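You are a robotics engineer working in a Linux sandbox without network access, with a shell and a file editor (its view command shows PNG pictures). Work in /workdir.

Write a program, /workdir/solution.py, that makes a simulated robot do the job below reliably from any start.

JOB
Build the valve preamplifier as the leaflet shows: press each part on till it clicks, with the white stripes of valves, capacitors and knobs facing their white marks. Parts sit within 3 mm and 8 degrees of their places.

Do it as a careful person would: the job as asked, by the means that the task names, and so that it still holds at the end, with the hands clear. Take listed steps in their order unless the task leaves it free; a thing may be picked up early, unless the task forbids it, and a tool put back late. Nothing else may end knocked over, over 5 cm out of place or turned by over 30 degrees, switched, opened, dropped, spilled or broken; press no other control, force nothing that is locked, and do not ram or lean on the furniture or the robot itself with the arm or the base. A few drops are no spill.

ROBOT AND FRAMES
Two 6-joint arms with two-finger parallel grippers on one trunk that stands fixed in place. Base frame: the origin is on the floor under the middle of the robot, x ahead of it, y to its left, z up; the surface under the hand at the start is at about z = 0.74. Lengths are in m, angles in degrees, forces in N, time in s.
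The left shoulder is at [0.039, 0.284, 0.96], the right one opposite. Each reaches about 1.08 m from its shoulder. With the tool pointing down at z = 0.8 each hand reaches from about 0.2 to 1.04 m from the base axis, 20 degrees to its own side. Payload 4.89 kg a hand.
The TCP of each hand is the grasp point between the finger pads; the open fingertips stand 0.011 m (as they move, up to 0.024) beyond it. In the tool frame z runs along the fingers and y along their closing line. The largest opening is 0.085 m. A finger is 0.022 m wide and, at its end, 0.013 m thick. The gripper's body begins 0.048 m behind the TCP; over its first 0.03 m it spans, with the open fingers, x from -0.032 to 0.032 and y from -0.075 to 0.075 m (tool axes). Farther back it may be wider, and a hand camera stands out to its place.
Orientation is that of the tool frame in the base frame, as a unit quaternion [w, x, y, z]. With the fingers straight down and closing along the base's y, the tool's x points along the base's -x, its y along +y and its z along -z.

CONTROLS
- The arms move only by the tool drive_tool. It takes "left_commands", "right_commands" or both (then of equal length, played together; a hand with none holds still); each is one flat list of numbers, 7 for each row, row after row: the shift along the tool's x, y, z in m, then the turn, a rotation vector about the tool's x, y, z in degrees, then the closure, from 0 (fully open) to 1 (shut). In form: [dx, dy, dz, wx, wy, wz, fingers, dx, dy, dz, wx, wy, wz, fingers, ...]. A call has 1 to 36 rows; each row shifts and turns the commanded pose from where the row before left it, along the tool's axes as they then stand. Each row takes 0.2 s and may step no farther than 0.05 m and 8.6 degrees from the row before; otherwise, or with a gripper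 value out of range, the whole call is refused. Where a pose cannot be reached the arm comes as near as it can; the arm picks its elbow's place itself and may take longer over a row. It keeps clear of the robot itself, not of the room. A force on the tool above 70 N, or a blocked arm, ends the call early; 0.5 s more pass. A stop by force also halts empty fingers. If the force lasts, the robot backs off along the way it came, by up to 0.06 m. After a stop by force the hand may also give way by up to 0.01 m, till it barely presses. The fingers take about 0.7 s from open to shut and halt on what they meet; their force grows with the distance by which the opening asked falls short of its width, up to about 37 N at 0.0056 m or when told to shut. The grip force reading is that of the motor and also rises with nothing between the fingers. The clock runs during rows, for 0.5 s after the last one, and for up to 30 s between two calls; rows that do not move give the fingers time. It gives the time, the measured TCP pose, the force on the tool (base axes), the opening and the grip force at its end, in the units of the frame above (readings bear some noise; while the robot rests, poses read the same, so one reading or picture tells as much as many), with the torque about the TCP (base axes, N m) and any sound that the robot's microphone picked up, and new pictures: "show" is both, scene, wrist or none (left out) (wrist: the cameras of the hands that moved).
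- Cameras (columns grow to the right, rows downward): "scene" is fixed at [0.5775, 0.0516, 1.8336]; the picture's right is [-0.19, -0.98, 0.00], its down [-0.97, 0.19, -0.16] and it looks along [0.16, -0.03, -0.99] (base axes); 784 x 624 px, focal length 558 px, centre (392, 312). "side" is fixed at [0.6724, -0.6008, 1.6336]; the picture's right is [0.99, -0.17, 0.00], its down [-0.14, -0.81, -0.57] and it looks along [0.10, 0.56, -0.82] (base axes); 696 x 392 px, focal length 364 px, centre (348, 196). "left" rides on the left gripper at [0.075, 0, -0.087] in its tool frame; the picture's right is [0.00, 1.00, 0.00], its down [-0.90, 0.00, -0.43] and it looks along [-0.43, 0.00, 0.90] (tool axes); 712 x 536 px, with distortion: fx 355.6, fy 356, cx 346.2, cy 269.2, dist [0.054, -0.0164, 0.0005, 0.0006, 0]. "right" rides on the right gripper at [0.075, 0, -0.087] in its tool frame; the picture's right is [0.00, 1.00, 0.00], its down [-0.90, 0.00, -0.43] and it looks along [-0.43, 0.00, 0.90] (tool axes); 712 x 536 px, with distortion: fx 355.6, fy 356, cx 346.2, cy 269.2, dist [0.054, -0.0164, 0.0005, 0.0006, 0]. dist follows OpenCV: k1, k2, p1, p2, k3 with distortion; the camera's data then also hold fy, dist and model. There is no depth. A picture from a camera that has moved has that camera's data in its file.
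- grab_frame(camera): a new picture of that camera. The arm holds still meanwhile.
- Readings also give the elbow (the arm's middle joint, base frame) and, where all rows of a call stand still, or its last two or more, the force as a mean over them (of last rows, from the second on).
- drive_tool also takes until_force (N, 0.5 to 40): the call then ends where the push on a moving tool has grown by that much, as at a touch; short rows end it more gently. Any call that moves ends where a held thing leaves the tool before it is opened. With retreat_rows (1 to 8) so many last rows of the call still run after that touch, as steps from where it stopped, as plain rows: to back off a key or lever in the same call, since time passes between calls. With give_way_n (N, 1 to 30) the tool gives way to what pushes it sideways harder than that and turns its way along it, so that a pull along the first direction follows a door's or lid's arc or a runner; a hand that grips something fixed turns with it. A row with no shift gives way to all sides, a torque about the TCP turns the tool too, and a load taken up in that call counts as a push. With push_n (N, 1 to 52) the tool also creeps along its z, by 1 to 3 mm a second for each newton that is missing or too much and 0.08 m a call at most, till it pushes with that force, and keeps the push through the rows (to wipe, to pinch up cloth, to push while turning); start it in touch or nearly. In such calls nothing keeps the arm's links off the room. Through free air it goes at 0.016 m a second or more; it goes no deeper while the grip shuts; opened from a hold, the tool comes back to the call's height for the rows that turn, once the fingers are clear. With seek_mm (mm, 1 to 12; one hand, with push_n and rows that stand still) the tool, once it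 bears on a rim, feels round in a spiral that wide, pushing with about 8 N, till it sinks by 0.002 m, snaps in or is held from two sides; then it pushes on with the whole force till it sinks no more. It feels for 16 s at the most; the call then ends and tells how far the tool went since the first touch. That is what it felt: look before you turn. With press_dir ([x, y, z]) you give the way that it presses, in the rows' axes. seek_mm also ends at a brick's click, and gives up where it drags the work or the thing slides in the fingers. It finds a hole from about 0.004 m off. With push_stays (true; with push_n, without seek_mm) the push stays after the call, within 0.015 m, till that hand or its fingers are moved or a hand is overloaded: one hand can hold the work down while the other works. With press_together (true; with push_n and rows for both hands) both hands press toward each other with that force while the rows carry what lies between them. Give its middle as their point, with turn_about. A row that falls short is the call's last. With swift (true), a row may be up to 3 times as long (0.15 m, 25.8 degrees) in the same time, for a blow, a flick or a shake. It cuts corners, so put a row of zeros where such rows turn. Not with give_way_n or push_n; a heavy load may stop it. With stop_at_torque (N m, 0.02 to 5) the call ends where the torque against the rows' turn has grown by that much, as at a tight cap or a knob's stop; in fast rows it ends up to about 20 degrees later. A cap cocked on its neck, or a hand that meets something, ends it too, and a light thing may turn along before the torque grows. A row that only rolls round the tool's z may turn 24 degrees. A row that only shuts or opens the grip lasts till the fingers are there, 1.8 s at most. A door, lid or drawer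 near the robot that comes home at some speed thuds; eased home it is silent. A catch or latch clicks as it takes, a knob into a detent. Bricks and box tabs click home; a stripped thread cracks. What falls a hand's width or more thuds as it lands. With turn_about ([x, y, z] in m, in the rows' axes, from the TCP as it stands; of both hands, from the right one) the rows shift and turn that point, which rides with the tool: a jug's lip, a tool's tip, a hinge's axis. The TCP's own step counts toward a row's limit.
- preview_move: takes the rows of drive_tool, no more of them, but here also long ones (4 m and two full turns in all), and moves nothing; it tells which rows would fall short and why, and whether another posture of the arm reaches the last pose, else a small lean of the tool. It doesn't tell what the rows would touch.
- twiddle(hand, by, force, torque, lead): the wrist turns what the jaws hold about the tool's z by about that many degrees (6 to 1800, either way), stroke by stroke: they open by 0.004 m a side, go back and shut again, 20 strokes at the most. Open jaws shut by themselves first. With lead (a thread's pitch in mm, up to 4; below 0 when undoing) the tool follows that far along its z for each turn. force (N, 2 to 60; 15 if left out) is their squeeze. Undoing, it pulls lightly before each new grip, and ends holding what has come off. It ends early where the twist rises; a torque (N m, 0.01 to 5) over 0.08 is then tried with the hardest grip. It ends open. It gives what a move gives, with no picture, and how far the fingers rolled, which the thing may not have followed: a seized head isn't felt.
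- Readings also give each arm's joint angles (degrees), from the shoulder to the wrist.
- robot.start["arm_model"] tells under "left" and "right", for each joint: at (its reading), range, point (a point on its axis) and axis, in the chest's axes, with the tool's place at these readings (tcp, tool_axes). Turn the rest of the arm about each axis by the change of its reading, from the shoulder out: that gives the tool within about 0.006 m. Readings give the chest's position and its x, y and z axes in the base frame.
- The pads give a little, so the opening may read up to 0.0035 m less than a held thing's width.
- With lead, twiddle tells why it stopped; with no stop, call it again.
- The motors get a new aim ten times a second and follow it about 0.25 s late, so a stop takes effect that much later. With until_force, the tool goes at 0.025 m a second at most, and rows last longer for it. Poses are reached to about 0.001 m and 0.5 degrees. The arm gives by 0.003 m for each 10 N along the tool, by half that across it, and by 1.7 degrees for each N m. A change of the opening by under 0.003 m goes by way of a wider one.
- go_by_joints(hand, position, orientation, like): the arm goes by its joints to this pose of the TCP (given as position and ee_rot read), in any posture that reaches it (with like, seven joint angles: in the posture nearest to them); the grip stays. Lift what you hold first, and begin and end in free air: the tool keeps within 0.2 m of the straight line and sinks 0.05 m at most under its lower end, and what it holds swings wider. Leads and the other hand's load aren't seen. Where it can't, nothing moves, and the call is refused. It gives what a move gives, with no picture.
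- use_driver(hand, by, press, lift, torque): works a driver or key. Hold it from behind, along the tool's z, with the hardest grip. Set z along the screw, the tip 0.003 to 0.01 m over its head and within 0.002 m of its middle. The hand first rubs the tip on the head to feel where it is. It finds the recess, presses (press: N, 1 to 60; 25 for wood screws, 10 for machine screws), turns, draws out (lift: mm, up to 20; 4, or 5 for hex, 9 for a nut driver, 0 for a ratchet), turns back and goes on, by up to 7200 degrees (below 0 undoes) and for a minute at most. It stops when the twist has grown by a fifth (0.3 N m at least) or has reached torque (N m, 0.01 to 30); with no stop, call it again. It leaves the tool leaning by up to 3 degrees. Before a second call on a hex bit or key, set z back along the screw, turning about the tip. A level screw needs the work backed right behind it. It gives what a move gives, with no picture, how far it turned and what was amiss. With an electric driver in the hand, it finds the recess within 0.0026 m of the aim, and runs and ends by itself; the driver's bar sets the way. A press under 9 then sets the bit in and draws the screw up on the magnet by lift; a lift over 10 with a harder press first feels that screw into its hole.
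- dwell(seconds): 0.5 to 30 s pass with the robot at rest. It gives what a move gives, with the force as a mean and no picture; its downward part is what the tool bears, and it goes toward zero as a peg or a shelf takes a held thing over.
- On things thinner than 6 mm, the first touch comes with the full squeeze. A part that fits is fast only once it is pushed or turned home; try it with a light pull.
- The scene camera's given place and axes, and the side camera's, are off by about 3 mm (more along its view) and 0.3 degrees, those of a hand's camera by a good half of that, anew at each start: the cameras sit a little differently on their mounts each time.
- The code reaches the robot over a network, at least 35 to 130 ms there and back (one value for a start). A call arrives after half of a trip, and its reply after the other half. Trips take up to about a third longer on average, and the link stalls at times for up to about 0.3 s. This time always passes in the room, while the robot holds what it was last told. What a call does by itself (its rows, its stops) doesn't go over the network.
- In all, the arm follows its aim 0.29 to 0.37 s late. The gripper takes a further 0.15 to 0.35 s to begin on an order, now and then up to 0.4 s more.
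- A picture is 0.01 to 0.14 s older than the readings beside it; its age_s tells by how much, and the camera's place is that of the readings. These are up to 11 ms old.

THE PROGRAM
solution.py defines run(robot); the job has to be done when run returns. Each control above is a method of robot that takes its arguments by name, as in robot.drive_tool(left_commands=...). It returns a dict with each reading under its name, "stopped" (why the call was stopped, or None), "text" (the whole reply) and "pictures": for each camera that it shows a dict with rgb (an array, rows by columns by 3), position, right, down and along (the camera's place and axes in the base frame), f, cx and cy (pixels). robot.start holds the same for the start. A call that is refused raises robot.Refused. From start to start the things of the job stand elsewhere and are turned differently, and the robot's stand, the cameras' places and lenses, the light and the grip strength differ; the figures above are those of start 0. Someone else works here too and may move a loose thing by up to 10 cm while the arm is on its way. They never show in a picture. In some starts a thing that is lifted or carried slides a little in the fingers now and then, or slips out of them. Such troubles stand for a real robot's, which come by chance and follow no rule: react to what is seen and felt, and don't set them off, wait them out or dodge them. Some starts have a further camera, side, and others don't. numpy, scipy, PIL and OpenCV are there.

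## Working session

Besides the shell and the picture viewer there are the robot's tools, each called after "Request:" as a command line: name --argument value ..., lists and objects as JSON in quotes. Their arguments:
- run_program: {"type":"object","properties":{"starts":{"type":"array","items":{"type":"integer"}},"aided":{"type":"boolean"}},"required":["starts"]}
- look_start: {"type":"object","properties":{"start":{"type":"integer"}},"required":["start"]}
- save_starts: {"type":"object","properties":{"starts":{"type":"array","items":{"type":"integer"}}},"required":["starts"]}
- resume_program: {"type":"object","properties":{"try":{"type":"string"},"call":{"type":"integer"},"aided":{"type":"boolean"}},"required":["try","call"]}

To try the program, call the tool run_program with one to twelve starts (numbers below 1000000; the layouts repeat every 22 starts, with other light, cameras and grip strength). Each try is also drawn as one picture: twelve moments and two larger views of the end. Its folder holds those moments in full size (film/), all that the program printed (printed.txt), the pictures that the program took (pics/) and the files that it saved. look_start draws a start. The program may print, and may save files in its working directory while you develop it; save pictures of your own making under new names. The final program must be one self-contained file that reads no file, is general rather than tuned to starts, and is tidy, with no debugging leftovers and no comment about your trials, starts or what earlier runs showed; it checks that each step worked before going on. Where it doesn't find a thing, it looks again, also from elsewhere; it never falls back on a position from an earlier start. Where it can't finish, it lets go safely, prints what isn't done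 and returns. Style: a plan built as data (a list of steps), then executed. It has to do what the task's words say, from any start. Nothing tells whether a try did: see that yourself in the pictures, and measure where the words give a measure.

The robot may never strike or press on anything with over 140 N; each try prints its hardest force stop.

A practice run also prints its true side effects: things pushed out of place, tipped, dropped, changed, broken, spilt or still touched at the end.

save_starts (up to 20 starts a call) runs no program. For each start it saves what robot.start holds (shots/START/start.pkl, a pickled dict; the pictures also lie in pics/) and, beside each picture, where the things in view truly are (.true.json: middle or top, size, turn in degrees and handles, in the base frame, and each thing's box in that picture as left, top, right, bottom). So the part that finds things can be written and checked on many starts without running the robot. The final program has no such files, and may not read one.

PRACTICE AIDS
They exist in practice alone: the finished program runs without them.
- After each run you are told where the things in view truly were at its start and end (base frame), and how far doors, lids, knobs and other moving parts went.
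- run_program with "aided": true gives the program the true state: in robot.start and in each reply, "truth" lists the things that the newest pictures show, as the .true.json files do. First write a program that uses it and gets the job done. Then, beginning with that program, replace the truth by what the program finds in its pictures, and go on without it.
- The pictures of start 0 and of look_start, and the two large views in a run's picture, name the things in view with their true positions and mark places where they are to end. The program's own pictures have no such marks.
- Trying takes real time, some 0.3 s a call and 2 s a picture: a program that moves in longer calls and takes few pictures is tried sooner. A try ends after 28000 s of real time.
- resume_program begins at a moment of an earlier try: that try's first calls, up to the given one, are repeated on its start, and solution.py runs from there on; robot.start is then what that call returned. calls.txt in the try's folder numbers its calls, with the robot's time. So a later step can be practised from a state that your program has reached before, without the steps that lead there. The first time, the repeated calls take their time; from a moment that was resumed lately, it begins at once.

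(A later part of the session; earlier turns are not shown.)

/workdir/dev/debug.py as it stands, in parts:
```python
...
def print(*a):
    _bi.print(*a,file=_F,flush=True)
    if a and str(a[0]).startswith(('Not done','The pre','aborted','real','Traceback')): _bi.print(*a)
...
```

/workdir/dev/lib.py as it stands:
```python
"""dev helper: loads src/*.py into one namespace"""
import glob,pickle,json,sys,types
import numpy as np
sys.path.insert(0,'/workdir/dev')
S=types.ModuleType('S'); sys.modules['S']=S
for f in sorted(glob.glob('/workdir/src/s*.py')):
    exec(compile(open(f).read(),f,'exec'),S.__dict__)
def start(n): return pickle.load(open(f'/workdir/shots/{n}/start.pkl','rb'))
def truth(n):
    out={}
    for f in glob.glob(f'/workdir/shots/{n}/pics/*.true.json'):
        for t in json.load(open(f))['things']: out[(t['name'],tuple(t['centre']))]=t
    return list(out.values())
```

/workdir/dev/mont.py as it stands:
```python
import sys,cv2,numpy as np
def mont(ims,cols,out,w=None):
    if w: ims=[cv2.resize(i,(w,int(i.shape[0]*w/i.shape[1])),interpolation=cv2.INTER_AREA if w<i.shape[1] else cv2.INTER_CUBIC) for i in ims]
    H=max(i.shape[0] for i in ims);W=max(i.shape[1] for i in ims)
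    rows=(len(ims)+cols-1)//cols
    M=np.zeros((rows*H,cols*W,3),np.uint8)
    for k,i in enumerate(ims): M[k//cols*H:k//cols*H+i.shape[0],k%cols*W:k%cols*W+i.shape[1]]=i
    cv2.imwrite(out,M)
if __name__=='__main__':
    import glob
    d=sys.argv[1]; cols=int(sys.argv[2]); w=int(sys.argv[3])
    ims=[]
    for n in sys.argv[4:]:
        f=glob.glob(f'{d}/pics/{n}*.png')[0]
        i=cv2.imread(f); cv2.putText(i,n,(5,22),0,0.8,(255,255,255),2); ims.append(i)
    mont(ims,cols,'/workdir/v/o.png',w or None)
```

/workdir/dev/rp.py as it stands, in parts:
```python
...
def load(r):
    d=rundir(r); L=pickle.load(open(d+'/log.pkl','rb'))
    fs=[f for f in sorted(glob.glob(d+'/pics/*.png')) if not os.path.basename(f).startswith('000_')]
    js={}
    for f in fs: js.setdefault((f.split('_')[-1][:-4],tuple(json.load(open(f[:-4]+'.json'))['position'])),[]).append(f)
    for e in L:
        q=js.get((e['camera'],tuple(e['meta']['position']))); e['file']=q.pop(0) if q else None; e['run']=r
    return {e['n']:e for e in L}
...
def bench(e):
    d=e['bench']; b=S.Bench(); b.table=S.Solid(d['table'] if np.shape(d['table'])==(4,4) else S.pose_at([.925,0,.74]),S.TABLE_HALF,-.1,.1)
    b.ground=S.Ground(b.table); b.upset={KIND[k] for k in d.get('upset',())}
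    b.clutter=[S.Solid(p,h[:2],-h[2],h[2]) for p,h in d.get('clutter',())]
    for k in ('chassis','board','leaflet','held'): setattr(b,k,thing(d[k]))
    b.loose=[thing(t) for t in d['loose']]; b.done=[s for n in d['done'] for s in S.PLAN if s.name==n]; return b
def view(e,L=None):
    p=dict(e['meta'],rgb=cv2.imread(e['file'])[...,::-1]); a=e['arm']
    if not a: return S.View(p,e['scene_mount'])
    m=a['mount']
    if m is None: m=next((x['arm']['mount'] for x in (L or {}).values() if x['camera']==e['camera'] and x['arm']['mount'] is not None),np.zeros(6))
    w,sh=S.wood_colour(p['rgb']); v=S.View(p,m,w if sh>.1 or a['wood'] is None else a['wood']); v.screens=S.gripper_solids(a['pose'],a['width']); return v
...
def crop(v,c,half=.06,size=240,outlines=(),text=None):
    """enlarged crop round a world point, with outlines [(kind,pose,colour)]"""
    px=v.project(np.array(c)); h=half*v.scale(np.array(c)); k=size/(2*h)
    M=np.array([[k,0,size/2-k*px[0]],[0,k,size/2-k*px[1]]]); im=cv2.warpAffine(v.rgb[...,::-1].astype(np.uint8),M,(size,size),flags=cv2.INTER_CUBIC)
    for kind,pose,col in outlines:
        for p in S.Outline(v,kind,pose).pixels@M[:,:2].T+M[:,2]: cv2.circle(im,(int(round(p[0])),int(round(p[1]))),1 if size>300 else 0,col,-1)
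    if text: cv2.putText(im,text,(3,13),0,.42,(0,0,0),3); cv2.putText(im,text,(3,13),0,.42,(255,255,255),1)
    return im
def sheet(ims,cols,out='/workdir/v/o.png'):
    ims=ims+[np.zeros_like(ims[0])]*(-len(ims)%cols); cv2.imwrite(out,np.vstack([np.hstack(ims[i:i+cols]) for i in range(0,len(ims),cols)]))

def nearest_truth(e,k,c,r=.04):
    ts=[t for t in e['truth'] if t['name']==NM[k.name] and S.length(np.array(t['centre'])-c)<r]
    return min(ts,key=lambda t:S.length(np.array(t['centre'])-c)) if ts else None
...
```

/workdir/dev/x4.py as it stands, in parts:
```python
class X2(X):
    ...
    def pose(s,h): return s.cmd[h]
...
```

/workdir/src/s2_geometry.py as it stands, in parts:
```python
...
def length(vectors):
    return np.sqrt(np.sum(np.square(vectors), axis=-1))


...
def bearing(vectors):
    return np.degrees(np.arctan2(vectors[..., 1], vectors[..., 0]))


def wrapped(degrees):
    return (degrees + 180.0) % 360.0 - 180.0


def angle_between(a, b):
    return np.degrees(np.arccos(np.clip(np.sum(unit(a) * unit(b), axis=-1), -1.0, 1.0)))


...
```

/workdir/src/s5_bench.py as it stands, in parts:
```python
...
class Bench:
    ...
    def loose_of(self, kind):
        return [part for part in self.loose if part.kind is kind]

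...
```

```bash
cd /workdir; cat src/s4*; ls runs* tries* 2>/dev/null | head -30; ls
```

```text
# ------------------------------------------------------------------ finding the big things

def find_table(view):
    """The table's top as a solid. Its front edge is the line at which the wood begins most sharply."""
    step, best = 0.005, (-np.inf, None)
    grid = np.pad(square_grid(0.7, step), ((0, 0), (0, 0), (0, 1)))[:, 90:191]
    for yaw in np.arange(-15.0, 15.1, 1.0):
        frame = pose_at([0.6, 0.0, TABLE], turn(Z, yaw))
        seen = view.sees(apply(frame, grid))
        wood = (sample(view.likeness('wood'), view.project(apply(frame, grid))) * seen).sum(axis=0) / (seen.sum(axis=0) + 20)
        rise = np.convolve(wood, np.r_[np.ones(6), -np.ones(6)], 'valid')
        if rise.max() > best[0]:
            best = rise.max(), frame @ pose_at([grid[0, rise.argmax() + 6, 0] - step / 2 + TABLE_HALF[0], 0.0, 0.0])
    return Solid(best[1], TABLE_HALF, -0.1, 0.1)


def table_mask(view, table, heights=(0.0, 0.06), margin=0.02):
    """The pixels that show the table, or may show something that stands on it."""
    pixels = np.stack(np.meshgrid(*(np.arange(1.5, size, 4.0) for size in view.size)), axis=-1)
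    mask = np.any([table.distance(view.on_level(pixels, TABLE + height)) < margin for height in heights], axis=0)
    return cv2.resize(mask.astype(np.float32), tuple(view.size), interpolation=cv2.INTER_NEAREST) * view.usable


def find_furnishing(view, kind, table, old=None):
    """The chassis, the board or the leaflet: the rectangle of its size that best holds its colour.

    Where it was seen before and still fits there, the old sighting stands.
    """
    likeness = view.likeness(kind.colour) * (view.usable if kind is LEAFLET else table_mask(view, table))
    size = int(2 * kind.half[1] * view.scale(view.on_level(view.middle, TABLE)))
    if kind is LEAFLET:
        likeness = cv2.morphologyEx(likeness, cv2.MORPH_CLOSE, np.ones((5, 5)))
        for contour in cv2.findContours((likeness > 0.5).astype(np.uint8), cv2.RETR_EXTERNAL, cv2.CHAIN_APPROX_SIMPLE)[0]:
            cv2.fillPoly(likeness, [contour], 1.0)
    peak = cv2.minMaxLoc(cv2.blur(likeness, (size, size), borderType=cv2.BORDER_CONSTANT))[3]
    lean = LEAFLET_LEAN if kind is LEAFLET else 0.0
    stance = pose_at(kind.half[1] * np.sin(np.radians(lean)) * Z, turn(X, lean))
    grid = square_grid(kind.half[0] + 0.016, 0.008).reshape(-1, 2)
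    over = (np.abs(grid) - kind.half).max(axis=1)
    is_used = (over < 0.016) & ((over > -0.024) | (np.arange(len(grid)) % 3 == 0))
    face, is_inner = apply(stance, np.c_[grid, np.full(len(grid), kind.height)][is_used]), over[is_used] < 0.0
    score, place, yaw = 0.0, view.on_level(np.array(peak), TABLE + face[:, 2].mean()) - face[:, 2].mean() * Z, -90.0
    for step, spread, count in ((0.024, 36.0 if lean else 90.0, 19), (0.009, 9.0, 7), (0.003, 3.0, 7)):
        places, tries = place + np.pad(square_grid(3.5 * step, step).reshape(-1, 2), ((0, 0), (0, 1))), []
        for angle in yaw + np.linspace(-spread, spread, count):
            points = face @ turn(Z, angle).T + places[:, None]
            seen, values = view.sees(points), sample(likeness, view.project(points))
            inner, border = ((values * seen)[:, part].sum(axis=1) / (seen[:, part].sum(axis=1) + 10)
                             for part in (is_inner, ~is_inner))
            best = np.argmax(inner - 0.5 * border)
            tries.append(((inner - 0.5 * border)[best], places[best], angle))
        score, place, yaw = max(tries, key=lambda item: item[0])
    if score < 0.3:
        return old
    fits = [snap_to_edges(view, kind, pose_at(place, turn(Z, yaw + flip)) @ stance, LEVEL_FREEDOM)
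            for flip in ((0.0,) if lean else (0.0, 180.0))]
    if old:
        score, pose = min(fits, key=lambda fit: difference(fit[1], old.pose)[1])
        if difference(pose, old.pose)[0] < 0.012 or snap_to_edges(view, kind, old.pose, 0.3 * LEVEL_FREEDOM)[0] > score - 0.05:
            old.seen_from = min(old.seen_from, length(place - view.eye))
            return old
        fits = [(score, pose)]
    elif kind is CHASSIS:
        back_row = [[x, BACK_ROW + y, SOCKET_TOP] for x in np.arange(-0.135, 0.135, 0.004) for y in (-0.008, 0.008)]
        fits = [(-sample(likeness, view.project(apply(pose, back_row))).mean(), pose) for _, pose in fits]
    return Thing(kind, max(fits, key=lambda fit: fit[0])[1], length(place - view.eye))


class Ground:
    """A map of the table in cells of 0.01 m, which tells where big things stand that are none of the kit's."""

    def __init__(self, table):
        ticks = (np.arange(0.015 - half, half, 0.01) for half in TABLE_HALF)
        self.cells = apply(table.pose, np.stack(np.meshgrid(*ticks, [0.0]), axis=-1)[:, :, 0])
        self.is_bare, self.is_covered = np.zeros((2, *self.cells.shape[:2]), bool)

    def enter(self, view, solids):
        is_seen = view.sees(self.cells, solids) & (unit(view.eye - self.cells)[..., 2] > 0.4)
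        is_foreign = sample(view.likeness('foreign'), view.project(self.cells)) > 0.5
        self.is_bare |= is_seen & ~is_foreign
        self.is_covered |= is_seen & is_foreign

    def clutter(self):
        patches = cv2.morphologyEx((self.is_covered & ~self.is_bare).astype(np.uint8), cv2.MORPH_OPEN, np.ones((3, 3)))
        count, labels = cv2.connectedComponents(patches)
        boxes = []
        for cells in (self.cells[labels == index] for index in range(1, count)):
            if len(cells) > 50:
                middle, sides, yaw = cv2.minAreaRect(cells[:, :2].astype(np.float32))
                boxes.append(Solid(pose_at([*middle, TABLE], turn(Z, yaw)), np.array(sides) / 2 + 0.005, 0.0, 0.07))
        return boxes


# ------------------------------------------------------------------ the chassis's print and holes

def landmarks():
    """Rows of: place on the chassis, sign of its contrast, half its window, least and greatest area."""
    dot, hole, mark = (-1.0, 0.0045, 1.5e-6, 9e-6), (-1.0, 0.0042, 4e-6, 20e-6), (1.0, 0.009, 30e-6, 60e-6)
    rows = []
    for step in PLAN:
        seat = np.array(step.seat)
        if step.kind is VALVE:
            rows.append((seat[0], 0.0226, DECK + 0.0003, *mark))
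            rows += [(*(seat + [x, y, 0.0]), *hole) for x, y in ((0.007, 0), (-0.007, 0), (0, 0.0055), (0, -0.0085))]
        elif step.kind in KNOBS:
            rows.append((seat[0], -0.0314, DECK + 0.0003, *mark))
            rows += [(*(seat + 0.021 * radial(BACK + 27.0 * n))[:2], DECK, *dot) for n in range(-5, 6) if n]
    return np.array(rows)


LANDMARKS = landmarks()


def landmarks_in_sight(view, pose, solids):
    points = apply(pose, LANDMARKS[:, :3])
    rims = points[:, None] + 0.7 * LANDMARKS[:, 4, None, None] * radial([0.0, 90.0, 180.0, 270.0]) + 0.001 * Z
    way = view.eye - points
    return np.all(view.sees(rims, solids), axis=1) & (way[:, 2] / length(way) ** 2 * view.focal[0] > 700.0)


def align_landmarks(view, pose, solids, reach):
    """The chassis's pose within a reach at which most landmarks fall on spots of their kind."""
    chosen = LANDMARKS[landmarks_in_sight(view, pose, solids)]
    if len(chosen) < 5:
        return pose
    logs, middle = np.log(view.rgb.mean(axis=2) + 10.0), apply(pose, chosen[:, :3]).mean(axis=0)
    blur = 0.001 * view.scale(middle)
    spots = np.clip(cv2.GaussianBlur(logs, (0, 0), blur) - cv2.GaussianBlur(logs, (0, 0), 3 * blur), -0.08, 0.08)
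    shifts = np.pad(square_grid(reach, 0.001).reshape(-1, 2), ((0, 0), (0, 1)))
    best = -np.inf, pose
    for yaw in np.linspace(-1.0, 1.0, 7) * reach / 0.35:
        turned = twisted(pose, np.r_[np.zeros(5), yaw], middle)
        scores = sample(spots, view.project(apply(turned, chosen[:, :3]) + shifts[:, None])) @ chosen[:, 3]
        if scores.max() > best[0]:
            best = scores.max(), shifted(turned, shifts[scores.argmax()])
    return best[1]


def spot_landmarks(view, pose, solids):
    """Landmarks found near where the pose puts them: their places on the chassis and in the picture."""
    step, grey, places, pixels = 0.0002, view.rgb.mean(axis=2), [], []
    for *place, sign, reach, least, most in LANDMARKS[landmarks_in_sight(view, pose, solids)]:
        grid = view.project(apply(pose, place + np.pad(square_grid(reach, step), ((0, 0), (0, 0), (0, 1)))))
        patch = sample(grey, grid)
        contrast = sign * (patch - np.median(patch))
        if contrast.max() < 10.0:
            continue
        _, labels, stats, _ = cv2.connectedComponentsWithStats((contrast > 0.5 * contrast.max()).astype(np.uint8))
        spot = labels == 1 + np.argmax(stats[1:, cv2.CC_STAT_AREA])
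        if least < spot.sum() * step ** 2 < most and spot.sum() == spot[1:-1, 1:-1].sum():
            places.append(place)
            pixels.append(grid[spot].mean(axis=0))
    return np.reshape(places, (-1, 3)), np.reshape(pixels, (-1, 2))


def fit_chassis(views, pose, solids, mount=None, reach=0.004):
    """The chassis's pose from its landmarks in a hand camera's views, and that camera's mount.

    Without a mount given, it is worked out too. The pose is None where too few landmarks fit.
    """
    is_free, mount = mount is None, np.zeros(6) if mount is None else mount
    guesses = [align_landmarks(view, pose, solids, reach) for view in views]
    pose = guesses[0]
    for _ in range(2):
        spots = [spot_landmarks(view, guess, solids) for view, guess in zip(views, guesses)]
        if min(len(places) for places, _ in spots) < 5:
            return None, mount

        def moved(values):
            return spun(shifted(pose, [0.001 * values[0], 0.001 * values[1], 0.0]), 0.5 * values[2])

        def misses(values):
            for view in views:
                view.remount(0.001 * values[3:] if is_free else mount)
            return np.concatenate([(view.project(apply(moved(values), places)) - pixels).ravel()
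                                   for view, (places, pixels) in zip(views, spots)] + [0.1 * values])

        values = least_squares(misses, np.r_[np.zeros(3), 1000 * mount][:9 if is_free else 3],
                               loss='soft_l1', f_scale=0.3).x
        errors = length(misses(values)[:-len(values)].reshape(-1, 2))
        pose, mount = moved(values), 0.001 * values[3:] if is_free else mount
        guesses = [pose] * len(views)
    expected = sum(landmarks_in_sight(view, pose, solids).sum() for view in views)
    return (pose if np.sum(errors < 1.0) >= max(5, 0.4 * expected) else None), mount


# ------------------------------------------------------------------ finding the parts

SURE, NEW, FOUND, LOST = 0.75, 0.62, 0.52, 0.42      # the matches at which a part is trusted, believed, confirmed and given up


def resting_poses(kind):
    """The ways in which a part may rest with its middle over the origin, and how unlikely each is if it never fell."""
    yaws = np.arange(0.0, 180.0, 15.0)
    standing = [0.0] if kind.is_round else yaws
    poses = [(pose_at(kind.pins * Z, turn(Z, yaw)), 0.0) for yaw in standing if kind is not CAPACITOR]
    if kind.pins and kind is not VALVE:
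        poses += [(pose_at(kind.height * Z, turn(Z, yaw) @ DOWNWARD), 0.12) for yaw in standing]
    for roll, yaw in itertools.product((0,) if kind.is_round else (0, 1), np.r_[yaws, yaws + 180.0] if kind is VALVE else yaws):
        rotation = turn(Z, yaw) @ turn(Y, 90.0) @ turn(Z, 90.0 * roll)
        poses.append((pose_at(kind.half[roll] * Z - rotation[:, 2] * kind.height / 2, rotation),
                      0.0 if kind is CAPACITOR else 0.1))
    return poses


def holes_of(board):
    return [apply(board.pose, [x, y, BOARD.height]) for x, y, _ in BOARD_HOLES] if board else []


def guesses_at(view, kind, pixel, slabs):
    """Poses of a part that would show at this pixel, on the table or on a slab, and how unlikely each is."""
    levels = [(None, 0.0), *((slab, slab.kind.height) for slab in slabs), *((slab, SOCKET_TOP) for slab in slabs if slab.kind is CHASSIS)]
    guesses = []
    for (slab, level), (pose, penalty) in itertools.product(levels, resting_poses(kind)):
        middle = apply(pose, [0.0, 0.0, kind.height / 2])
        place = view.on_level(pixel, TABLE + level + middle[2])
        if [other for other in slabs if other.is_under(place)] == ([slab] if slab else []):
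            guesses.append((shifted(pose, place - middle), penalty + (0.06 if slab else 0.0)))
    return guesses


def guesses_in_holes(kind, slabs):
    """For each of the board's holes, the poses of a part that stands with its pins in it."""
    holes = [hole for slab in slabs if slab.kind is BOARD and kind.pins for hole in holes_of(slab)]
    yaws = [0.0] if kind.is_round else np.arange(0.0, 180.0, 15.0)
    return [(hole + kind.height / 2 * Z, [(pose_at(hole, turn(Z, yaw)), 0.0) for yaw in yaws]) for hole in holes]


def patch_middles(view, kind, patches):
    """Middles of those patches that are about a part's size, and of the halves of the bigger ones."""
    count, labels, stats, middles = cv2.connectedComponentsWithStats(patches)
    for index in range(1, count):
        left, top, width, height, area = stats[index]
        scale = view.scale(view.on_level(middles[index], TABLE + kind.height / 2))
        share = area / (2 * kind.half[0] * max(kind.height, 2 * kind.half[0]) * scale ** 2)
        is_cut = min(left, top, *(view.size - [left + width, top + height])) == 0
        if 0.06 < share < (1.5 if is_cut else 5.0):
            yield middles[index]
            if share > 1.0:
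                pixels = np.argwhere(labels == index)[:, ::-1].astype(np.float32)
                along = (pixels - middles[index]) @ np.linalg.svd(pixels - middles[index], full_matrices=False)[2][0]
                yield from (pixels[along * side > 0.25 * along.std()].mean(axis=0) for side in (-1, 1))


def seeds_of(view, kind, free):
    """Pixels at which a part may show, by its colour. A dark part is also sought with thin shadows cut away."""
    likeness = np.maximum(view.likeness(kind.colour), (kind is BLACK_KNOB) * view.likeness(kind.second_colour))
    patches, scale, seeds = (likeness * free > 0.5).astype(np.uint8), view.scale(view.on_level(view.middle, TABLE)), []
    for operation, radius in ((cv2.MORPH_CLOSE, 0.004), (cv2.MORPH_OPEN, 0.009))[:1 + (kind.colour == 'dark')]:
        disc = cv2.getStructuringElement(cv2.MORPH_ELLIPSE, (2 * int(radius * scale) + 1,) * 2)
        patches = cv2.morphologyEx(patches, operation, disc)
        seeds += [middle for middle in patch_middles(view, kind, patches)
                  if all(length(middle - seed) > 0.008 * scale for seed in seeds)]
    return seeds


def evenness(view, kind, pose):
    """How plain the middle of a part looks, from 0 to 1: a knob is plain, a valve's glass glitters."""
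    centre = apply(pose, [0.0, 0.0, kind.height - (VALVE_GLASS if kind is VALVE else 0.0)])
    disc = square_grid(1.0, 0.125).reshape(-1, 2)
    pixels = view.project(centre) + disc[length(disc) < 1.0] * 0.0105 * view.scale(centre)
    logs = np.log(sample(view.rgb, pixels).mean(axis=1) + 15.0)
    return ramp(-np.median(np.abs(logs - np.median(logs))), -0.16, -0.07)


def settle(view, kind, pose, solids, freedom=LEVEL_FREEDOM, reach=0.0):
    """Fits a pose that is nearly right, or right to within a reach; tells how well the part then matches."""
    ranges = [pixels for pixels in (9.0, 6.0) if pixels < reach * view.scale(pose[:3, 3])] + [4.0, 3.0, 2.0, 1.5, 1.5]
    score, pose = snap_to_edges(view, kind, pose, freedom, solids, ranges)
    if kind.colour == 'dark' and pose[2, 2] > 0.98:
        score -= 0.25 * abs(evenness(view, kind, pose) - (kind is BLACK_KNOB))
    return score, pose


def is_same_stance(kind, first, second):
    """Whether two poses put a part's body alike, but for its place on the level."""
    rise = apply(first, kind.height / 2 * Z)[2] - apply(second, kind.height / 2 * Z)[2]
    agreement = first[:3, 2] @ second[:3, 2]
    agreement = agreement if kind is VALVE else abs(agreement) * (kind.is_round or abs(first[:3, 0] @ second[:3, 0]))
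    return abs(rise) < 0.008 and agreement > 0.9


def best_fits(view, kind, guesses, reach, solids, count):
    """The guesses that match best, each of another stance, fitted to the view: (match, unlikeliness, pose)."""
    tries, fits = [(*search(view, kind, pose, reach, solids), penalty) for pose, penalty in guesses], []
    for score, pose, penalty in sorted(tries, key=lambda item: item[2] - item[0]):
        if score > 0.3 and len(fits) < count and not any(is_same_stance(kind, pose, other) for *_, other in fits):
            score, pose = settle(view, kind, pose, solids, reach=0.005)
            fits.append((score, penalty, pose))
    return fits


def find_parts(view, kind, free, slabs, solids, odds):
    """Parts of one kind where the picture is free, in poses no more unlikely than 'odds': (match, kind, pose)."""
    groups = [(guesses_at(view, kind, pixel, slabs), 1.1 * kind.half[0]) for pixel in seeds_of(view, kind, free)]
    groups += [(guesses, 0.008) for middle, guesses in guesses_in_holes(kind, slabs)
               if sample(free, view.project(middle)) > 0.5 and view.sees(middle[None])[0]]
    found = []
    for guesses, reach in groups:
        for score, penalty, pose in best_fits(view, kind, [guess for guess in guesses if guess[1] <= odds], reach, solids, 3):
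            hidden = 1.0 - Outline(view, kind, pose, solids).share
            found.append((score - penalty - 0.5 * max(hidden - 0.15, 0.0), kind, pose))
    return found


def likeliest_stance(view, part, slabs, solids, has_fallen):
    """Weighs a part's fitted pose against the other ways in which it could rest there.

    Gives the best one's match and pose, and its lead over the next.
    """
    kind, pixel, scale = part.kind, view.project(part.centre), view.scale(part.centre)
    near = cv2.circle(np.zeros_like(view.usable), tuple(pixel.round().astype(int).tolist()), int(0.065 * scale), 1.0, -1)
    seeds = [seed for seed in seeds_of(view, kind, near)[:1] if 0.006 < length(seed - pixel) / scale < 0.035]
    guesses = [guess for place in (pixel, *seeds) for guess in guesses_at(view, kind, place, slabs)]
    for middle, poses in guesses_in_holes(kind, slabs):
        guesses += poses if length(view.project(middle) - pixel) < 0.015 * scale else []
    guesses = [(pose, 0.0 if has_fallen else penalty) for pose, penalty in guesses]
    own = min([penalty for pose, penalty in guesses if is_same_stance(kind, pose, part.pose)], default=0.0)
    if kind.is_round and part.is_upright:
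        guesses = [guess for guess in guesses if not is_same_stance(kind, guess[0], part.pose)]
    fits = []
    for score, penalty, pose in [(settle(view, kind, part.pose, solids)[0], own - 0.03, part.pose),
                                 *best_fits(view, kind, guesses, 0.012, solids, 4)]:
        is_wrong_way_up = kind.pins and abs(pose[2, 2]) > 0.9 and end_verdict(view, kind, pose, solids) is False
        fits.append((score - penalty - (0.2 if is_wrong_way_up else 0.0), score, pose))
    merit, score, pose = max(fits, key=lambda fit: fit[0])
    return score, pose, merit - max([fit[0] for fit in fits if not is_same_stance(kind, fit[2], pose)], default=0.0)


def turn_in_hand(view, kind, pose):
    """By how much a held knob has turned from this pose, as far as its pointer shows; it may also hang lower."""
    slides = [pose @ pose_at(-drop * Z) for drop in np.arange(-0.003, 0.018, 0.001)]
    nearest = max(slides, key=lambda slide: match(view, kind, Outline(view, kind, slide))[0])
    freedom = np.vstack([pose[:3, :3] * [0.0007, 0.0007, 0.002], np.zeros((3, 3))])
    score, shown = snap_to_edges(view, kind, nearest, freedom, ranges=(8, 6, 4, 3, 2))
    angle = stripe_angle(view, kind, shown, [])[0] if score > FOUND else None
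    return 0.0 if angle is None else wrapped(angle)
runs:
003_start0
004_start0
005_start8
006_start8
007_start8
008_start0
009_start1
009_start2
009_start3
010_start45
010_start46
010_start48
010_start49
010_start50
010_start51
010_start53
010_start54
010_start55
010_start56
010_start60
010_start63
011_start56
012_start57
012_start70
012_start71
012_start72
012_start75
012_start78
012_start80
dev
pics
runs
shots
solution.py
src
start0
t2.py
tools_mont.py
v
```

```bash
cd /workdir; cat src/s3*; grep -n "cost\|Setback" runs/013_start99/log.txt | head -30
```

```text
# ------------------------------------------------------------------ pictures

def is_neutral_dark(red, blue, light):
    return (ramp(-light, 0.28, 0.55) * ramp(-red, -0.30, -0.15) * ramp(blue, -0.45, -0.25)
            * ramp(-blue, -0.55, -0.42) * ramp(red + 0.9 * blue, -0.35, -0.2))


# How like a colour a pixel is, from its log ratios red/green and blue/green and its log
# brightness, each taken against the table's wood.
COLOURS = {
    'blue': lambda red, blue, light: ramp(blue, 0.40, 0.54),
    'navy': lambda red, blue, light: np.maximum(ramp(blue, 0.40, 0.54), ramp(-light - red, 0.85, 1.15)),
    'green': lambda red, blue, light: ramp(-red - 0.9 * blue, 0.12, 0.26) * ramp(-red, 0.15, 0.3),
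    'red': lambda red, blue, light: ramp(red + blue, 0.22, 0.4) * ramp(red, 0.1, 0.25),
    'yellow': lambda red, blue, light: (ramp(-blue - 1.5 * red, 0.1, 0.28) * ramp(-blue, 0.1, 0.25)
                                        * ramp(red, -0.2, -0.1) * ramp(light, -1.5, -1.1)),
    'copper': lambda red, blue, light: ramp(red + 0.12 * blue, 0.17, 0.27) * ramp(-red - blue, -0.25, -0.1),
    'dark': is_neutral_dark,
    'shade': lambda red, blue, light: ramp(-light, 0.35, 0.6),
    'grey': lambda red, blue, light: ramp(blue, 0.15, 0.28) * ramp(-blue, -0.60, -0.48),
    'steel': lambda red, blue, light: ramp(blue, 0.22, 0.29) * ramp(-blue, -0.55, -0.45) * ramp(light, -0.7, -0.45),
    'paper': lambda red, blue, light: ramp(blue, 0.09, 0.14) * ramp(-blue, -0.30, -0.26) * ramp(light, 0.0, 0.1),
    'teak': lambda red, blue, light: ramp(red + 0.6 * blue, 0.035, 0.075) * ramp(-red, -0.35, -0.25),
    'foreign': lambda red, blue, light: ramp(np.hypot(red, blue), 0.2, 0.3),
    'wood': lambda red, blue, light: ramp(-np.hypot(red, blue), -0.22, -0.12) * ramp(light, -0.65, -0.45),
}


def wood_colour(rgb):
    """The table's colour in a picture (logs of r, g, b) and the share of the picture that shows it."""
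    logs = np.log(rgb[::3, ::3].reshape(-1, 3) + 4.0)
    red, blue = logs[:, 0] - logs[:, 1], logs[:, 2] - logs[:, 1]
    wood = (red > 0.12) & (red < 0.42) & (blue > -0.62) & (blue < -0.26) & (logs[:, 1] > np.log(90.0))
    return (np.median(logs[wood], axis=0) if wood.any() else np.log([190.0, 142.0, 96.0])), wood.mean()


class View:
    """One picture and its camera. 'mount' corrects the camera's given pose, in its own axes."""

    def __init__(self, picture, mount=np.zeros(6), wood=None):
        self.rgb = np.asarray(picture['rgb'], np.float32)
        self.size = np.array(self.rgb.shape[1::-1])
        axes = np.stack([picture['right'], picture['down'], picture['along']], axis=1)
        self.given_pose = pose_at(picture['position'], axes)
        self.focal = np.array([picture['f'], picture.get('fy', picture['f'])])
        self.middle = np.array([picture['cx'], picture['cy']]) - 0.5
        self.distortion = np.array(picture.get('dist', np.zeros(5)), float)
        self.wood = wood_colour(self.rgb)[0] if wood is None else wood
        self.screens = []                                   # solids of the robot that block the sight
        self.usable = np.ones(self.rgb.shape[:2], np.float32)
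        self.maps = {}
        self.remount(mount)

    def remount(self, mount):
        self.pose = self.given_pose @ pose_at(mount[:3], Rotation.from_rotvec(mount[3:]).as_matrix())
        self.eye = self.pose[:3, 3]

    def project(self, points):
        inner = local(self.pose, points)
        depth = np.maximum(inner[..., 2], 1e-3)
        x, y = np.clip(inner[..., 0] / depth, -1.6, 1.6), np.clip(inner[..., 1] / depth, -1.6, 1.6)
        k1, k2, p1, p2, k3 = self.distortion
        square = x * x + y * y
        gain = 1 + square * (k1 + square * (k2 + square * k3))
        return self.middle + self.focal * np.stack([x * gain + 2 * p1 * x * y + p2 * (square + 2 * x * x),
                                                    y * gain + 2 * p2 * x * y + p1 * (square + 2 * y * y)], axis=-1)

    def on_level(self, pixels, height):
        """Where the rays through these pixels meet a level plane."""
        flat = (np.reshape(pixels, (-1, 1, 2)) - self.middle) / self.focal
        flat = cv2.undistortPoints(flat, np.eye(3), self.distortion).reshape(-1, 2)
        rays = np.c_[flat, np.ones(len(flat))] @ self.pose[:3, :3].T
        points = self.eye + rays * ((height - self.eye[2]) / np.minimum(rays[:, 2], -1e-3))[:, None]
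        return points.reshape(np.shape(pixels)[:-1] + (3,))

    def scale(self, point):
        """Pixels to the metre at a point."""
        return self.focal[0] / max(local(self.pose, point)[2], 0.03)

    def spread(self, point):
        """How loosely the view fixes a place on a level: the covariance of its x and y."""
        way = unit(point - self.eye)
        ahead = unit(way[:2])
        return (0.004 * length(point - self.eye)) ** 2 * (np.eye(2) + (1.0 / (way[2] ** 6 + 1e-3) - 1.0) * np.outer(ahead, ahead))

    def likeness(self, colour):
        if colour not in self.maps:
            logs = np.log(cv2.GaussianBlur(self.rgb, (0, 0), 0.6) + 4.0) - self.wood.astype(np.float32)
            red, green, blue = np.moveaxis(logs, -1, 0)
            self.maps[colour] = COLOURS[colour](red - green, blue - green, green).astype(np.float32)
        return self.maps[colour]

    def slopes(self):
        """The picture's gradients along columns and rows, as shares of its local brightness."""
        if 'slopes' not in self.maps:
            smooth = cv2.GaussianBlur(self.rgb, (0, 0), 0.8)
            level = 8.0 * (cv2.GaussianBlur(self.rgb.mean(axis=2), (0, 0), 2.0)[..., None] + 30.0)
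            self.maps['slopes'] = [cv2.Sobel(smooth, cv2.CV_32F, *order) / level for order in ((1, 0), (0, 1))]
        return self.maps['slopes']

    def edge_strength(self, pixels, normals):
        along_x, along_y = (sample(slope, pixels) for slope in self.slopes())
        return length(along_x * normals[..., :1] + along_y * normals[..., 1:])

    def sees(self, points, solids=()):
        pixels = self.project(points)
        seen = np.all((pixels > 3) & (pixels < self.size - 4), axis=-1) & (sample(self.usable, pixels) > 0.5)
        middle = points.reshape(-1, 3).mean(axis=0)
        spread, way = length(points - middle).max(), unit(middle - self.eye)
        for solid in (*self.screens, *solids):
            if length(cross(solid.centre - self.eye, way)) < spread + length(solid.half):
                seen &= ~solid.hides(self.eye, points)
        return seen

    def blot(self, mask, solids, margin=0.002):
        """Clears the mask where these solids show, and gives it back."""
        for solid in solids:
            hull = cv2.convexHull(self.project(solid.skin(0.02)).round().astype(np.int32))
            cv2.fillConvexPoly(mask, hull, 0)
            cv2.polylines(mask, [hull], True, 0, 2 * int(np.ceil(margin * self.scale(solid.centre))))
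        return mask


def sample(image, pixels):
    """The image's values at pixel positions, in an array of any shape."""
    flat = np.asarray(pixels, np.float32).reshape(-1, 2)
    grid = np.zeros((len(flat) // 128 + 1, 128, 2), np.float32)
    grid.reshape(-1, 2)[:len(flat)] = flat
    values = cv2.remap(image, grid, None, cv2.INTER_LINEAR, borderMode=cv2.BORDER_REPLICATE)
    return values.reshape((-1,) + image.shape[2:])[:len(flat)].reshape(np.shape(pixels)[:-1] + image.shape[2:])


def square_grid(reach, step):
    ticks = np.arange(-int(reach / step), int(reach / step) + 1) * step
    return np.stack(np.meshgrid(ticks, ticks), axis=-1)


# ------------------------------------------------------------------ the outlines of things

RING = radial(np.arange(0.0, 360.0, 7.5))
VALVE_BASE, VALVE_GLASS = 0.021, 0.014
VALVE_RINGS = ((0.015, VALVE_BASE), (0.012, 0.029), (0.012, 0.055))     # the base's top and the two mica discs


def edge_rows(points, tangents, is_outer):
    """Rows of: a point on an edge, the edge's direction, whether the edge is on the silhouette."""
    rows = np.empty((len(points), 7))
    rows[:, :3], rows[:, 3:6], rows[:, 6] = points, tangents, is_outer
    return rows


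def rim_edges(eye, radius, height, is_end_seen, centre=np.zeros(3)):
    facing = RING @ (eye - centre) > radius
    return edge_rows(centre + RING * radius + height * Z, cross(Z, RING), facing != is_end_seen)[facing | is_end_seen]


def flank_edges(eye, radius, low, high):
    spread = np.degrees(np.arccos(min(radius / length(eye[:2] + 1e-9), 1.0)))
    heights = np.arange(low + 0.002, high - 0.001 if spread > 20.0 else low, 0.002)
    sides = radial(bearing(eye) + np.array([-spread, spread]))
    return edge_rows((radius * sides[:, None] + heights[:, None] * Z).reshape(-1, 3), Z, True)


def box_edges(eye, half, height, rounding, spacing):
    half, middle, rows = np.array([*half, height / 2]), height / 2 * Z, []
    for along, first, second in ((0, 1, 2), (1, 2, 0), (2, 0, 1)):
        tangent = np.eye(3)[along]
        offsets = np.linspace(-1, 1, int(2 * half[along] / spacing) + 1)[:, None] * (half[along] - 0.003) * tangent
        for signs in itertools.product((-1, 1), repeat=2):
            normals = np.eye(3)[[first, second]] * np.array(signs)[:, None]
            seen, diagonal = normals @ (eye - middle) > half[[first, second]], normals.sum(axis=0)
            if seen.any():
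                corner = middle + diagonal * (half - rounding)
                outward = unit(diagonal if seen.all() else cross(tangent, eye - corner))
                rows.append(edge_rows(corner + np.sign(outward @ diagonal) * outward * rounding + offsets,
                                      tangent, not seen.all()))
    return np.vstack(rows)


def valve_edges(eye):
    dome = (VALVE.height - VALVE_GLASS) * Z
    way, distance = unit(eye - dome), length(eye - dome)
    first = unit(cross(way, Z + 1e-3 * X))
    outward = RING[:, :1] * first + RING[:, 1:2] * cross(way, first)
    sine = VALVE_GLASS / distance
    points = dome + VALVE_GLASS * (sine * way + np.sqrt(1 - sine ** 2) * outward)
    crown = edge_rows(points, cross(way, outward), True)[points[:, 2] > dome[2]]
    collars = np.vstack([rim_edges(eye, radius, height, False) for radius, height in VALVE_RINGS])
    collars[:, 6] = False
    body = np.vstack([rim_edges(eye, VALVE.half[0], 0.0, eye[2] < 0.0), collars,
                      flank_edges(eye, VALVE.half[0], 0.0, VALVE_BASE),
                      flank_edges(eye, VALVE_GLASS, VALVE_BASE, dome[2])[::2]])
    behind = (length(cross(dome + 0.003 * Z - eye, unit(body[:, :3] - eye))) < VALVE_GLASS - 0.003) & (eye[2] > dome[2])
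    return np.vstack([crown, body[~behind]])


def edges_of(kind, eye):
    """The edges that a thing shows to an eye, in its own frame."""
    if kind is VALVE:
        return valve_edges(eye)
    if kind is BOARD:
        holes = [edge_rows([x, y, kind.height] + radius * RING[::2], cross(Z, RING[::2]), False) for x, y, radius in BOARD_HOLES]
        return np.vstack([box_edges(eye, kind.half, kind.height, 0.0, 0.008), *holes])
    if not kind.is_round:
        return box_edges(eye, kind.half, kind.height, 0.0015, 0.003 if kind.pins else 0.01)
    radius = kind.half[0]
    return np.vstack([rim_edges(eye, radius, 0.0, eye[2] < 0.0), flank_edges(eye, radius, 0.0, kind.height),
                      rim_edges(eye, radius, kind.height, eye[2] > kind.height)])


class Outline:
    """The edges of a thing at a pose that a view shows."""

    def __init__(self, view, kind, pose, solids=()):
        rows = edges_of(kind, local(pose, view.eye))
        points = apply(pose, rows[:, :3])
        seen = view.sees(points, solids)
        self.share = seen.mean()
        rows, self.points = rows[seen], points[seen]
        self.pixels = view.project(self.points)
        tangent = unit(view.project(self.points + 1e-4 * rows[:, 3:6] @ pose[:3, :3].T) - self.pixels)
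        self.normals = tangent[:, ::-1] * [1.0, -1.0]
        middle = apply(pose, [0.0, 0.0, kind.height / 2])
        self.normals *= np.where(np.sum(self.normals * (self.pixels - view.project(middle)), axis=1) < 0, -1, 1)[:, None]
        self.outer = rows[:, 6] > 0.5
        self.span = 2 * min(*kind.half, 0.02) * view.scale(middle)


def match(view, kind, outline, shifts=np.zeros((1, 2))):
    """How well an outline, shifted in the picture, lies on edges and round the thing's colour (0 to 1)."""
    if outline.outer.sum() < 8:
        return np.zeros(len(shifts))
    pixels = outline.pixels + shifts[:, None]
    edge = ramp(view.edge_strength(pixels, outline.normals), 0.008, 0.05).mean(axis=1)
    offsets = np.array([-max(0.1 * outline.span, 1.2), -0.3 * outline.span, max(0.1 * outline.span, 2.0)])
    rings = pixels[:, outline.outer] + outline.normals[outline.outer] * offsets[:, None, None, None]
    own, second = sample(view.likeness(kind.colour), rings), sample(view.likeness(kind.second_colour), rings[:2])
    inside = np.maximum(own[:2], 0.75 * second).mean(axis=(0, 2)) * ramp(own[:2].mean(axis=(0, 2)), -0.02, 0.08)
    return 0.45 * edge + 0.55 * np.maximum(inside - 0.7 * own[2].mean(axis=1), 0.0)


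def strangeness(offsets, spread):
    """How many standard deviations long level offsets are."""
    return np.sqrt(np.sum((offsets[..., :2] @ np.linalg.inv(spread)) * offsets[..., :2], axis=-1))


def search(view, kind, pose, reach, solids=(), spread=None):
    """The best level shift of a pose within a reach, with its match. With a spread, likely shifts are favoured."""
    outline = Outline(view, kind, pose, solids)
    if outline.share < 0.3:
        return 0.0, pose
    middle = apply(pose, [0.0, 0.0, kind.height / 2])
    span = reach * view.scale(middle)
    shifts = square_grid(span, max(span / (7.0 if spread is None else 14.0), 1.0)).reshape(-1, 2)
    offsets = view.on_level(view.project(middle) + shifts, middle[2]) - middle
    shifts, offsets = (rows[length(offsets) < 1.5 * reach] for rows in (shifts, offsets))
    scores = match(view, kind, outline, shifts)
    if spread is not None:
        scores -= np.minimum(0.006 * strangeness(offsets, spread) ** 2, 0.1)
    return scores.max(), shifted(pose, offsets[scores.argmax()])


LEVEL_FREEDOM = np.diag([0.005, 0.005, 0.0, 0.0, 0.0, 0.1])
FULL_FREEDOM = np.diag([0.005, 0.005, 0.004, 0.15, 0.15, 0.15])


def snap_to_edges(view, kind, pose, freedom, solids=(), ranges=(4.0, 3.0, 2.0, 1.5, 1.5)):
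    """Moves a pose till its outline lies on the picture's edges.

    The columns of 'freedom' are the twists that it may make, each of a likely size.
    """
    start, pivot, amounts = pose, apply(pose, [0.0, 0.0, kind.height / 2]), np.zeros(freedom.shape[1])
    for reach in ranges:
        outline = Outline(view, kind, pose, solids)
        if len(outline.points) < 12:
            break
        offsets, normals = np.arange(-reach - 0.5, reach + 0.6, 0.25), outline.normals[:, None]
        strength = view.edge_strength(outline.pixels[:, None] + offsets[:, None] * normals, normals)
        is_peak = (strength[:, 1:-1] >= strength[:, :-2]) & (strength[:, 1:-1] > strength[:, 2:])
        merit = is_peak * np.sqrt(strength[:, 1:-1]) * np.exp(-0.5 * (offsets[1:-1] / reach) ** 2)
        peak = merit.argmax(axis=1) + 1
        around = np.take_along_axis(strength, np.clip(peak[:, None] + np.arange(-4, 5), 0, len(offsets) - 1), axis=1)
        bulk = np.maximum(around - 0.8 * around[:, 4:5], 1e-9)
        misses = offsets[peak] + 0.25 * (bulk @ np.arange(-4, 5)) / bulk.sum(axis=1)
        trust = is_peak.any(axis=1) * ramp(around[:, 4], 0.008, 0.05) * np.where(outline.outer, 1.0, 0.5)
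        motions = freedom[:3].T[:, None] + cross(freedom[3:].T[:, None], outline.points - pivot)
        jacobian = np.sum((view.project(outline.points + 0.01 * motions) - outline.pixels) * outline.normals, axis=-1).T * 100
        step = np.zeros_like(amounts)
        for _ in range(4):
            weights = trust / (1 + ((misses - jacobian @ step) / (0.3 * reach)) ** 2)
            step = np.linalg.solve(jacobian.T @ (jacobian * weights[:, None]) + np.eye(len(step)),
                                   jacobian.T @ (weights * misses) - amounts)
        amounts += step
        pose = twisted(start, freedom @ amounts, pivot)
    return match(view, kind, Outline(view, kind, pose, solids))[0], pose


# ------------------------------------------------------------------ stripes and ends

def end_verdict(view, kind, pose, solids):
    """Whether the pose has the part's top at the right end: True, False, or None if no end shows well."""
    if kind in (VALVE, SHIELD):
        return True
    for height, normal, is_top in ((kind.height, Z, True), (0.0, -Z, False)):
        points = apply(pose, height * Z + np.pad(square_grid(0.007, 0.00175).reshape(-1, 2), ((0, 0), (0, 1))))
        seen, facing = view.sees(points, solids), unit(local(pose, view.eye) - height * Z) @ normal
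        if seen.mean() < 0.6 or facing < max(0.3, 450.0 / view.scale(points[0])):
            continue
        if kind.pins:
            underside = sample(view.likeness('navy' if kind is CAPACITOR else 'dark'), view.project(points[seen])).mean()
            if abs(underside - 0.3) > 0.12:
                return bool(underside < 0.3) == is_top
        elif stripe_angle(view, kind, pose if is_top else flipped(kind, pose), solids)[0] is not None:
            return is_top
        elif facing > 0.6 and view.sees(apply(pose, height * Z + kind.half[0] * RING), solids).all():
            return not is_top
    return None


def pointer_slant(view, kind, pose):
    """The angle between a knob's x and its pointer, which lies nearly along it."""
    along, across = np.linspace(0.42 * kind.half[0], kind.half[0] - 0.0025, 12), np.linspace(-0.003, 0.003, 31)
    points = along[:, None, None] * X + across[:, None] * Y + (kind.height + 0.0004) * Z
    values = sample(view.rgb, view.project(apply(pose, points)))[..., 1]
    weights = np.maximum(values - (0.4 * values.max(axis=1) + 0.6 * np.percentile(values, 25, axis=1))[:, None], 1e-6)
    slope = np.polyfit(along, weights @ across / weights.sum(axis=1), 1, w=weights.sum(axis=1))[0]
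    return np.clip(np.degrees(slope), -12.0, 12.0)


def stripe_tracks(view, kind, pose):
    """Where a round part's white mark may show: radii, heights, its width, a picture in which it
    stands out, and the share of the track that may fail to show it."""
    radius, logs = kind.half[0], np.log(view.rgb + 12.0)
    if kind is VALVE:
        return [(np.full(8, radius + 0.0003), np.linspace(0.003, VALVE_BASE - 0.003, 8), 0.0046, logs[..., 1], 0.34)]
    if kind is CAPACITOR:
        without_gloss = (1.0 - view.likeness('blue')) * (logs[..., 0] - view.wood[0] + 1.2).astype(np.float32)
        side = np.full(8, radius + 0.0007), np.linspace(0.004, kind.height - 0.004, 8), 0.0056, without_gloss, 0.34
        end = radius + np.linspace(-0.0004, 0.0028, 12), np.full(12, kind.height - 0.0007), 0.0056, logs.min(axis=2), 0.85
        return [side, end] if pose[2, 2] > 0.98 else [side]
    return [(np.linspace(0.4 * radius, radius - 0.0015, 8), np.full(8, kind.height + 0.0004), 0.0025, logs[..., 1], 0.34)]


def stripe_angle(view, kind, pose, solids):
    """By how much a round part's pose must spin to face its stripe, or None; and the directions seen to be blank."""
    eye, angles = local(pose, view.eye), np.arange(0.0, 360.0, 1.5)
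    blank = np.zeros(len(angles), bool)
    for radii, heights, width, picture, misses in stripe_tracks(view, kind, pose):
        is_on_top = heights[0] == heights[-1]
        lateral = np.array([-0.5 * width - 0.0016, -0.25 * width, 0.0, 0.25 * width, 0.5 * width + 0.0016])
        around = radial(angles[:, None, None] + np.degrees(lateral / radii[:, None]))
        points = around * radii[:, None, None] + heights[:, None, None] * Z
        facing = np.sum(unit(eye - points) * (Z if is_on_top else around), axis=-1)
        world = apply(pose, points)
        pixels = view.project(world)
        seen = np.all(view.sees(world, solids) & (facing > (0.4 if is_on_top else 0.12)), axis=2)
        seen &= length(pixels[:, :, 3] - pixels[:, :, 1]) > 1.0
        values = sample(picture, pixels)
        contrast = values[..., 1:4].mean(axis=2) - values[..., [0, 4]].max(axis=2)
        count = seen.sum(axis=1)
        ordered = np.sort(np.where(seen, contrast, np.inf), axis=1)
        score = np.where(count >= 3, ordered[np.arange(len(angles)), (misses * count).astype(int)], 0.0)
        peak, offsets = np.argmax(score), np.arange(-12, 13)
        if score[peak] > 0.3:
            weights = np.maximum(score[(peak + offsets) % len(angles)] - 0.3 * score[peak], 0.0)
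            angle = angles[peak] + 1.5 * (weights @ offsets) / weights.sum()
            return angle + (0.0 if kind.pins else 0.7 * pointer_slant(view, kind, spun(pose, angle))), []
        if not is_on_top:
            blank |= (count >= 4) & (np.median(facing[..., 2], axis=1) > 0.3)
    return None, list(radial(angles[blank]) @ pose[:3, :3].T)
7: 47   144 valve V2: valve[0.657, 0.018, 0.786] right tilt 0 h 50 w 30 seat cost 0.5
11: 60   198 valve V1: valve[0.989, 0.041, 0.786] left tilt 30 h 49 w 30 seat cost 0.6
15: 75   238 valve V3: valve[0.772, 0.092, 0.791] right tilt 0 h 50 w 30 to [0.703, -0.435, 0.751] cost 4.0
17: 97   290 valve V3: valve[0.703, -0.433, 0.786] right tilt 30 h 29 w 30 to [0.703, -0.435, 0.751] cost 3.7
19:119   343 valve V3: valve[0.702, -0.434, 0.786] right tilt 30 h 29 w 30 to [0.703, -0.435, 0.751] cost 3.7
21:139   397 valve V3: valve[0.704, -0.434, 0.786] right tilt 30 h 29 w 30 to [0.703, -0.435, 0.751] cost 3.7
23:158   449 valve V3: valve[0.704, -0.435, 0.786] right tilt 30 h 29 w 30 to [0.703, -0.435, 0.751] cost 3.7
25:180   503 valve V3: valve[0.704, -0.435, 0.786] right tilt 30 h 29 w 30 to [0.703, -0.435, 0.751] cost 3.7
27:201   557 valve V3: valve[0.703, -0.435, 0.786] right tilt 30 h 29 w 30 to [0.703, -0.435, 0.751] cost 3.7
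29:222   610 valve V3: valve[0.704, -0.434, 0.786] right tilt 30 h 29 w 30 to [0.703, -0.435, 0.751] cost 3.7
31:242   664 valve V3: valve[0.702, -0.434, 0.786] right tilt 30 h 29 w 30 to [0.703, -0.435, 0.751] cost 3.7
33:263   718 valve V3: valve[0.704, -0.435, 0.786] right tilt 30 h 29 w 30 to [0.703, -0.435, 0.751] cost 3.7
35:284   773 valve V3: valve[0.701, -0.434, 0.786] right tilt 30 h 29 w 30 to [0.703, -0.435, 0.751] cost 3.7
37:303   826 valve V3: valve[0.704, -0.435, 0.786] right tilt 30 h 29 w 30 to [0.703, -0.435, 0.751] cost 3.7
39:Setback: valve V3 takes too many carries
41:328   888 valve V3: valve[0.705, -0.434, 0.786] right tilt 30 h 29 w 30 to [0.703, -0.435, 0.751] cost 3.7
43:349   942 valve V3: valve[0.704, -0.434, 0.786] right tilt 30 h 29 w 30 to [0.703, -0.435, 0.751] cost 3.7
45:368   994 valve V3: valve[0.702, -0.434, 0.786] right tilt 30 h 29 w 30 to [0.703, -0.435, 0.751] cost 3.7
47:390  1050 valve V3: valve[0.701, -0.435, 0.786] right tilt 30 h 29 w 30 to [0.703, -0.435, 0.751] cost 3.7
49:414  1106 valve V3: valve[0.702, -0.434, 0.786] right tilt 30 h 29 w 30 to [0.703, -0.435, 0.751] cost 3.7
51:435  1160 valve V3: valve[0.703, -0.435, 0.786] right tilt 30 h 29 w 30 to [0.703, -0.435, 0.751] cost 3.7
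53:455  1214 valve V3: valve[0.701, -0.435, 0.786] right tilt 30 h 29 w 30 to [0.703, -0.435, 0.751] cost 3.7
55:476  1268 valve V3: valve[0.703, -0.434, 0.786] right tilt 30 h 29 w 30 to [0.703, -0.435, 0.751] cost 3.7
57:496  1321 valve V3: valve[0.703, -0.434, 0.786] right tilt 30 h 29 w 30 to [0.703, -0.435, 0.751] cost 3.7
59:515  1371 valve V3: valve[0.703, -0.435, 0.786] right tilt 30 h 29 w 30 to [0.703, -0.435, 0.751] cost 3.7
61:538  1424 valve V3: valve[0.703, -0.435, 0.786] right tilt 30 h 29 w 30 to [0.703, -0.435, 0.751] cost 3.7
63:561  1478 valve V3: valve[0.702, -0.434, 0.786] right tilt 30 h 29 w 30 to [0.703, -0.435, 0.751] cost 3.7
65:Setback: valve V3 takes too many carries
67:584  1535 valve V3: valve[0.703, -0.435, 0.786] right tilt 30 h 29 w 30 to [0.703, -0.435, 0.751] cost 3.7
69:607  1589 valve V3: valve[0.704, -0.435, 0.786] right tilt 30 h 29 w 30 to [0.703, -0.435, 0.751] cost 3.7
```

```bash
cd /workdir; dev/dv <<'E'
from rp import *
L=load((13,99)); ims=[]
for n,e in L.items():
    if 80<n<150 and e['camera']!='scene':
        b=bench(e); v=view(e,L)
        ps=[p for p in b.loose_of(S.VALVE)]
        if not ps: continue
        p=ps[0]; t=nearest_truth(e,S.VALVE,p.centre)
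        if not t: continue
        eye=v.eye-p.centre
        print(n,e['by'][1],'face',p.knows_face,'looks',len(p.looks),'blank',len(p.blank_sides),'x bearing %.0f'%S.bearing(p.pose[:3,0]),'true stripe %.0f'%S.wrapped(t['yaw']-90),'eye bearing %.0f el %.0f d %.2f'%(S.bearing(eye),90-S.angle_between(eye,S.Z),S.length(eye)), 'cert %.2f'%p.certainty)
        ims.append(crop(v,p.centre,.055,200,[(S.VALVE,p.pose,(0,255,0))],str(n)))
sheet(ims[:18],6)
E
```

```text
93 inspect face False looks 1 blank 0 x bearing -165 true stripe 19 eye bearing 79 el 35 d 0.21 cert 0.59
95 inspect face False looks 2 blank 82 x bearing -165 true stripe 19 eye bearing -161 el 35 d 0.21 cert 0.81
97 inspect face False looks 3 blank 164 x bearing -165 true stripe 19 eye bearing -41 el 35 d 0.21 cert 0.81
99 pick face False looks 3 blank 246 x bearing -165 true stripe 19 eye bearing 147 el 86 d 0.21 cert 1.05
114 inspect face False looks 1 blank 0 x bearing -165 true stripe 19 eye bearing -141 el 35 d 0.21 cert 1.32
116 inspect face False looks 2 blank 82 x bearing -165 true stripe 19 eye bearing -41 el 35 d 0.21 cert 1.32
119 inspect face False looks 3 blank 164 x bearing -165 true stripe 19 eye bearing 86 el 30 d 0.25 cert 1.54
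122 pick face False looks 3 blank 248 x bearing -165 true stripe 19 eye bearing 153 el 86 d 0.21 cert 1.54
134 inspect face False looks 1 blank 0 x bearing -165 true stripe 19 eye bearing -141 el 35 d 0.21 cert 1.68
136 inspect face False looks 2 blank 82 x bearing -165 true stripe 19 eye bearing -41 el 34 d 0.21 cert 1.68
139 inspect face False looks 3 blank 164 x bearing -165 true stripe 19 eye bearing 86 el 29 d 0.25 cert 1.90
142 pick face False looks 3 blank 249 x bearing -165 true stripe 19 eye bearing 156 el 86 d 0.21 cert 1.90
```

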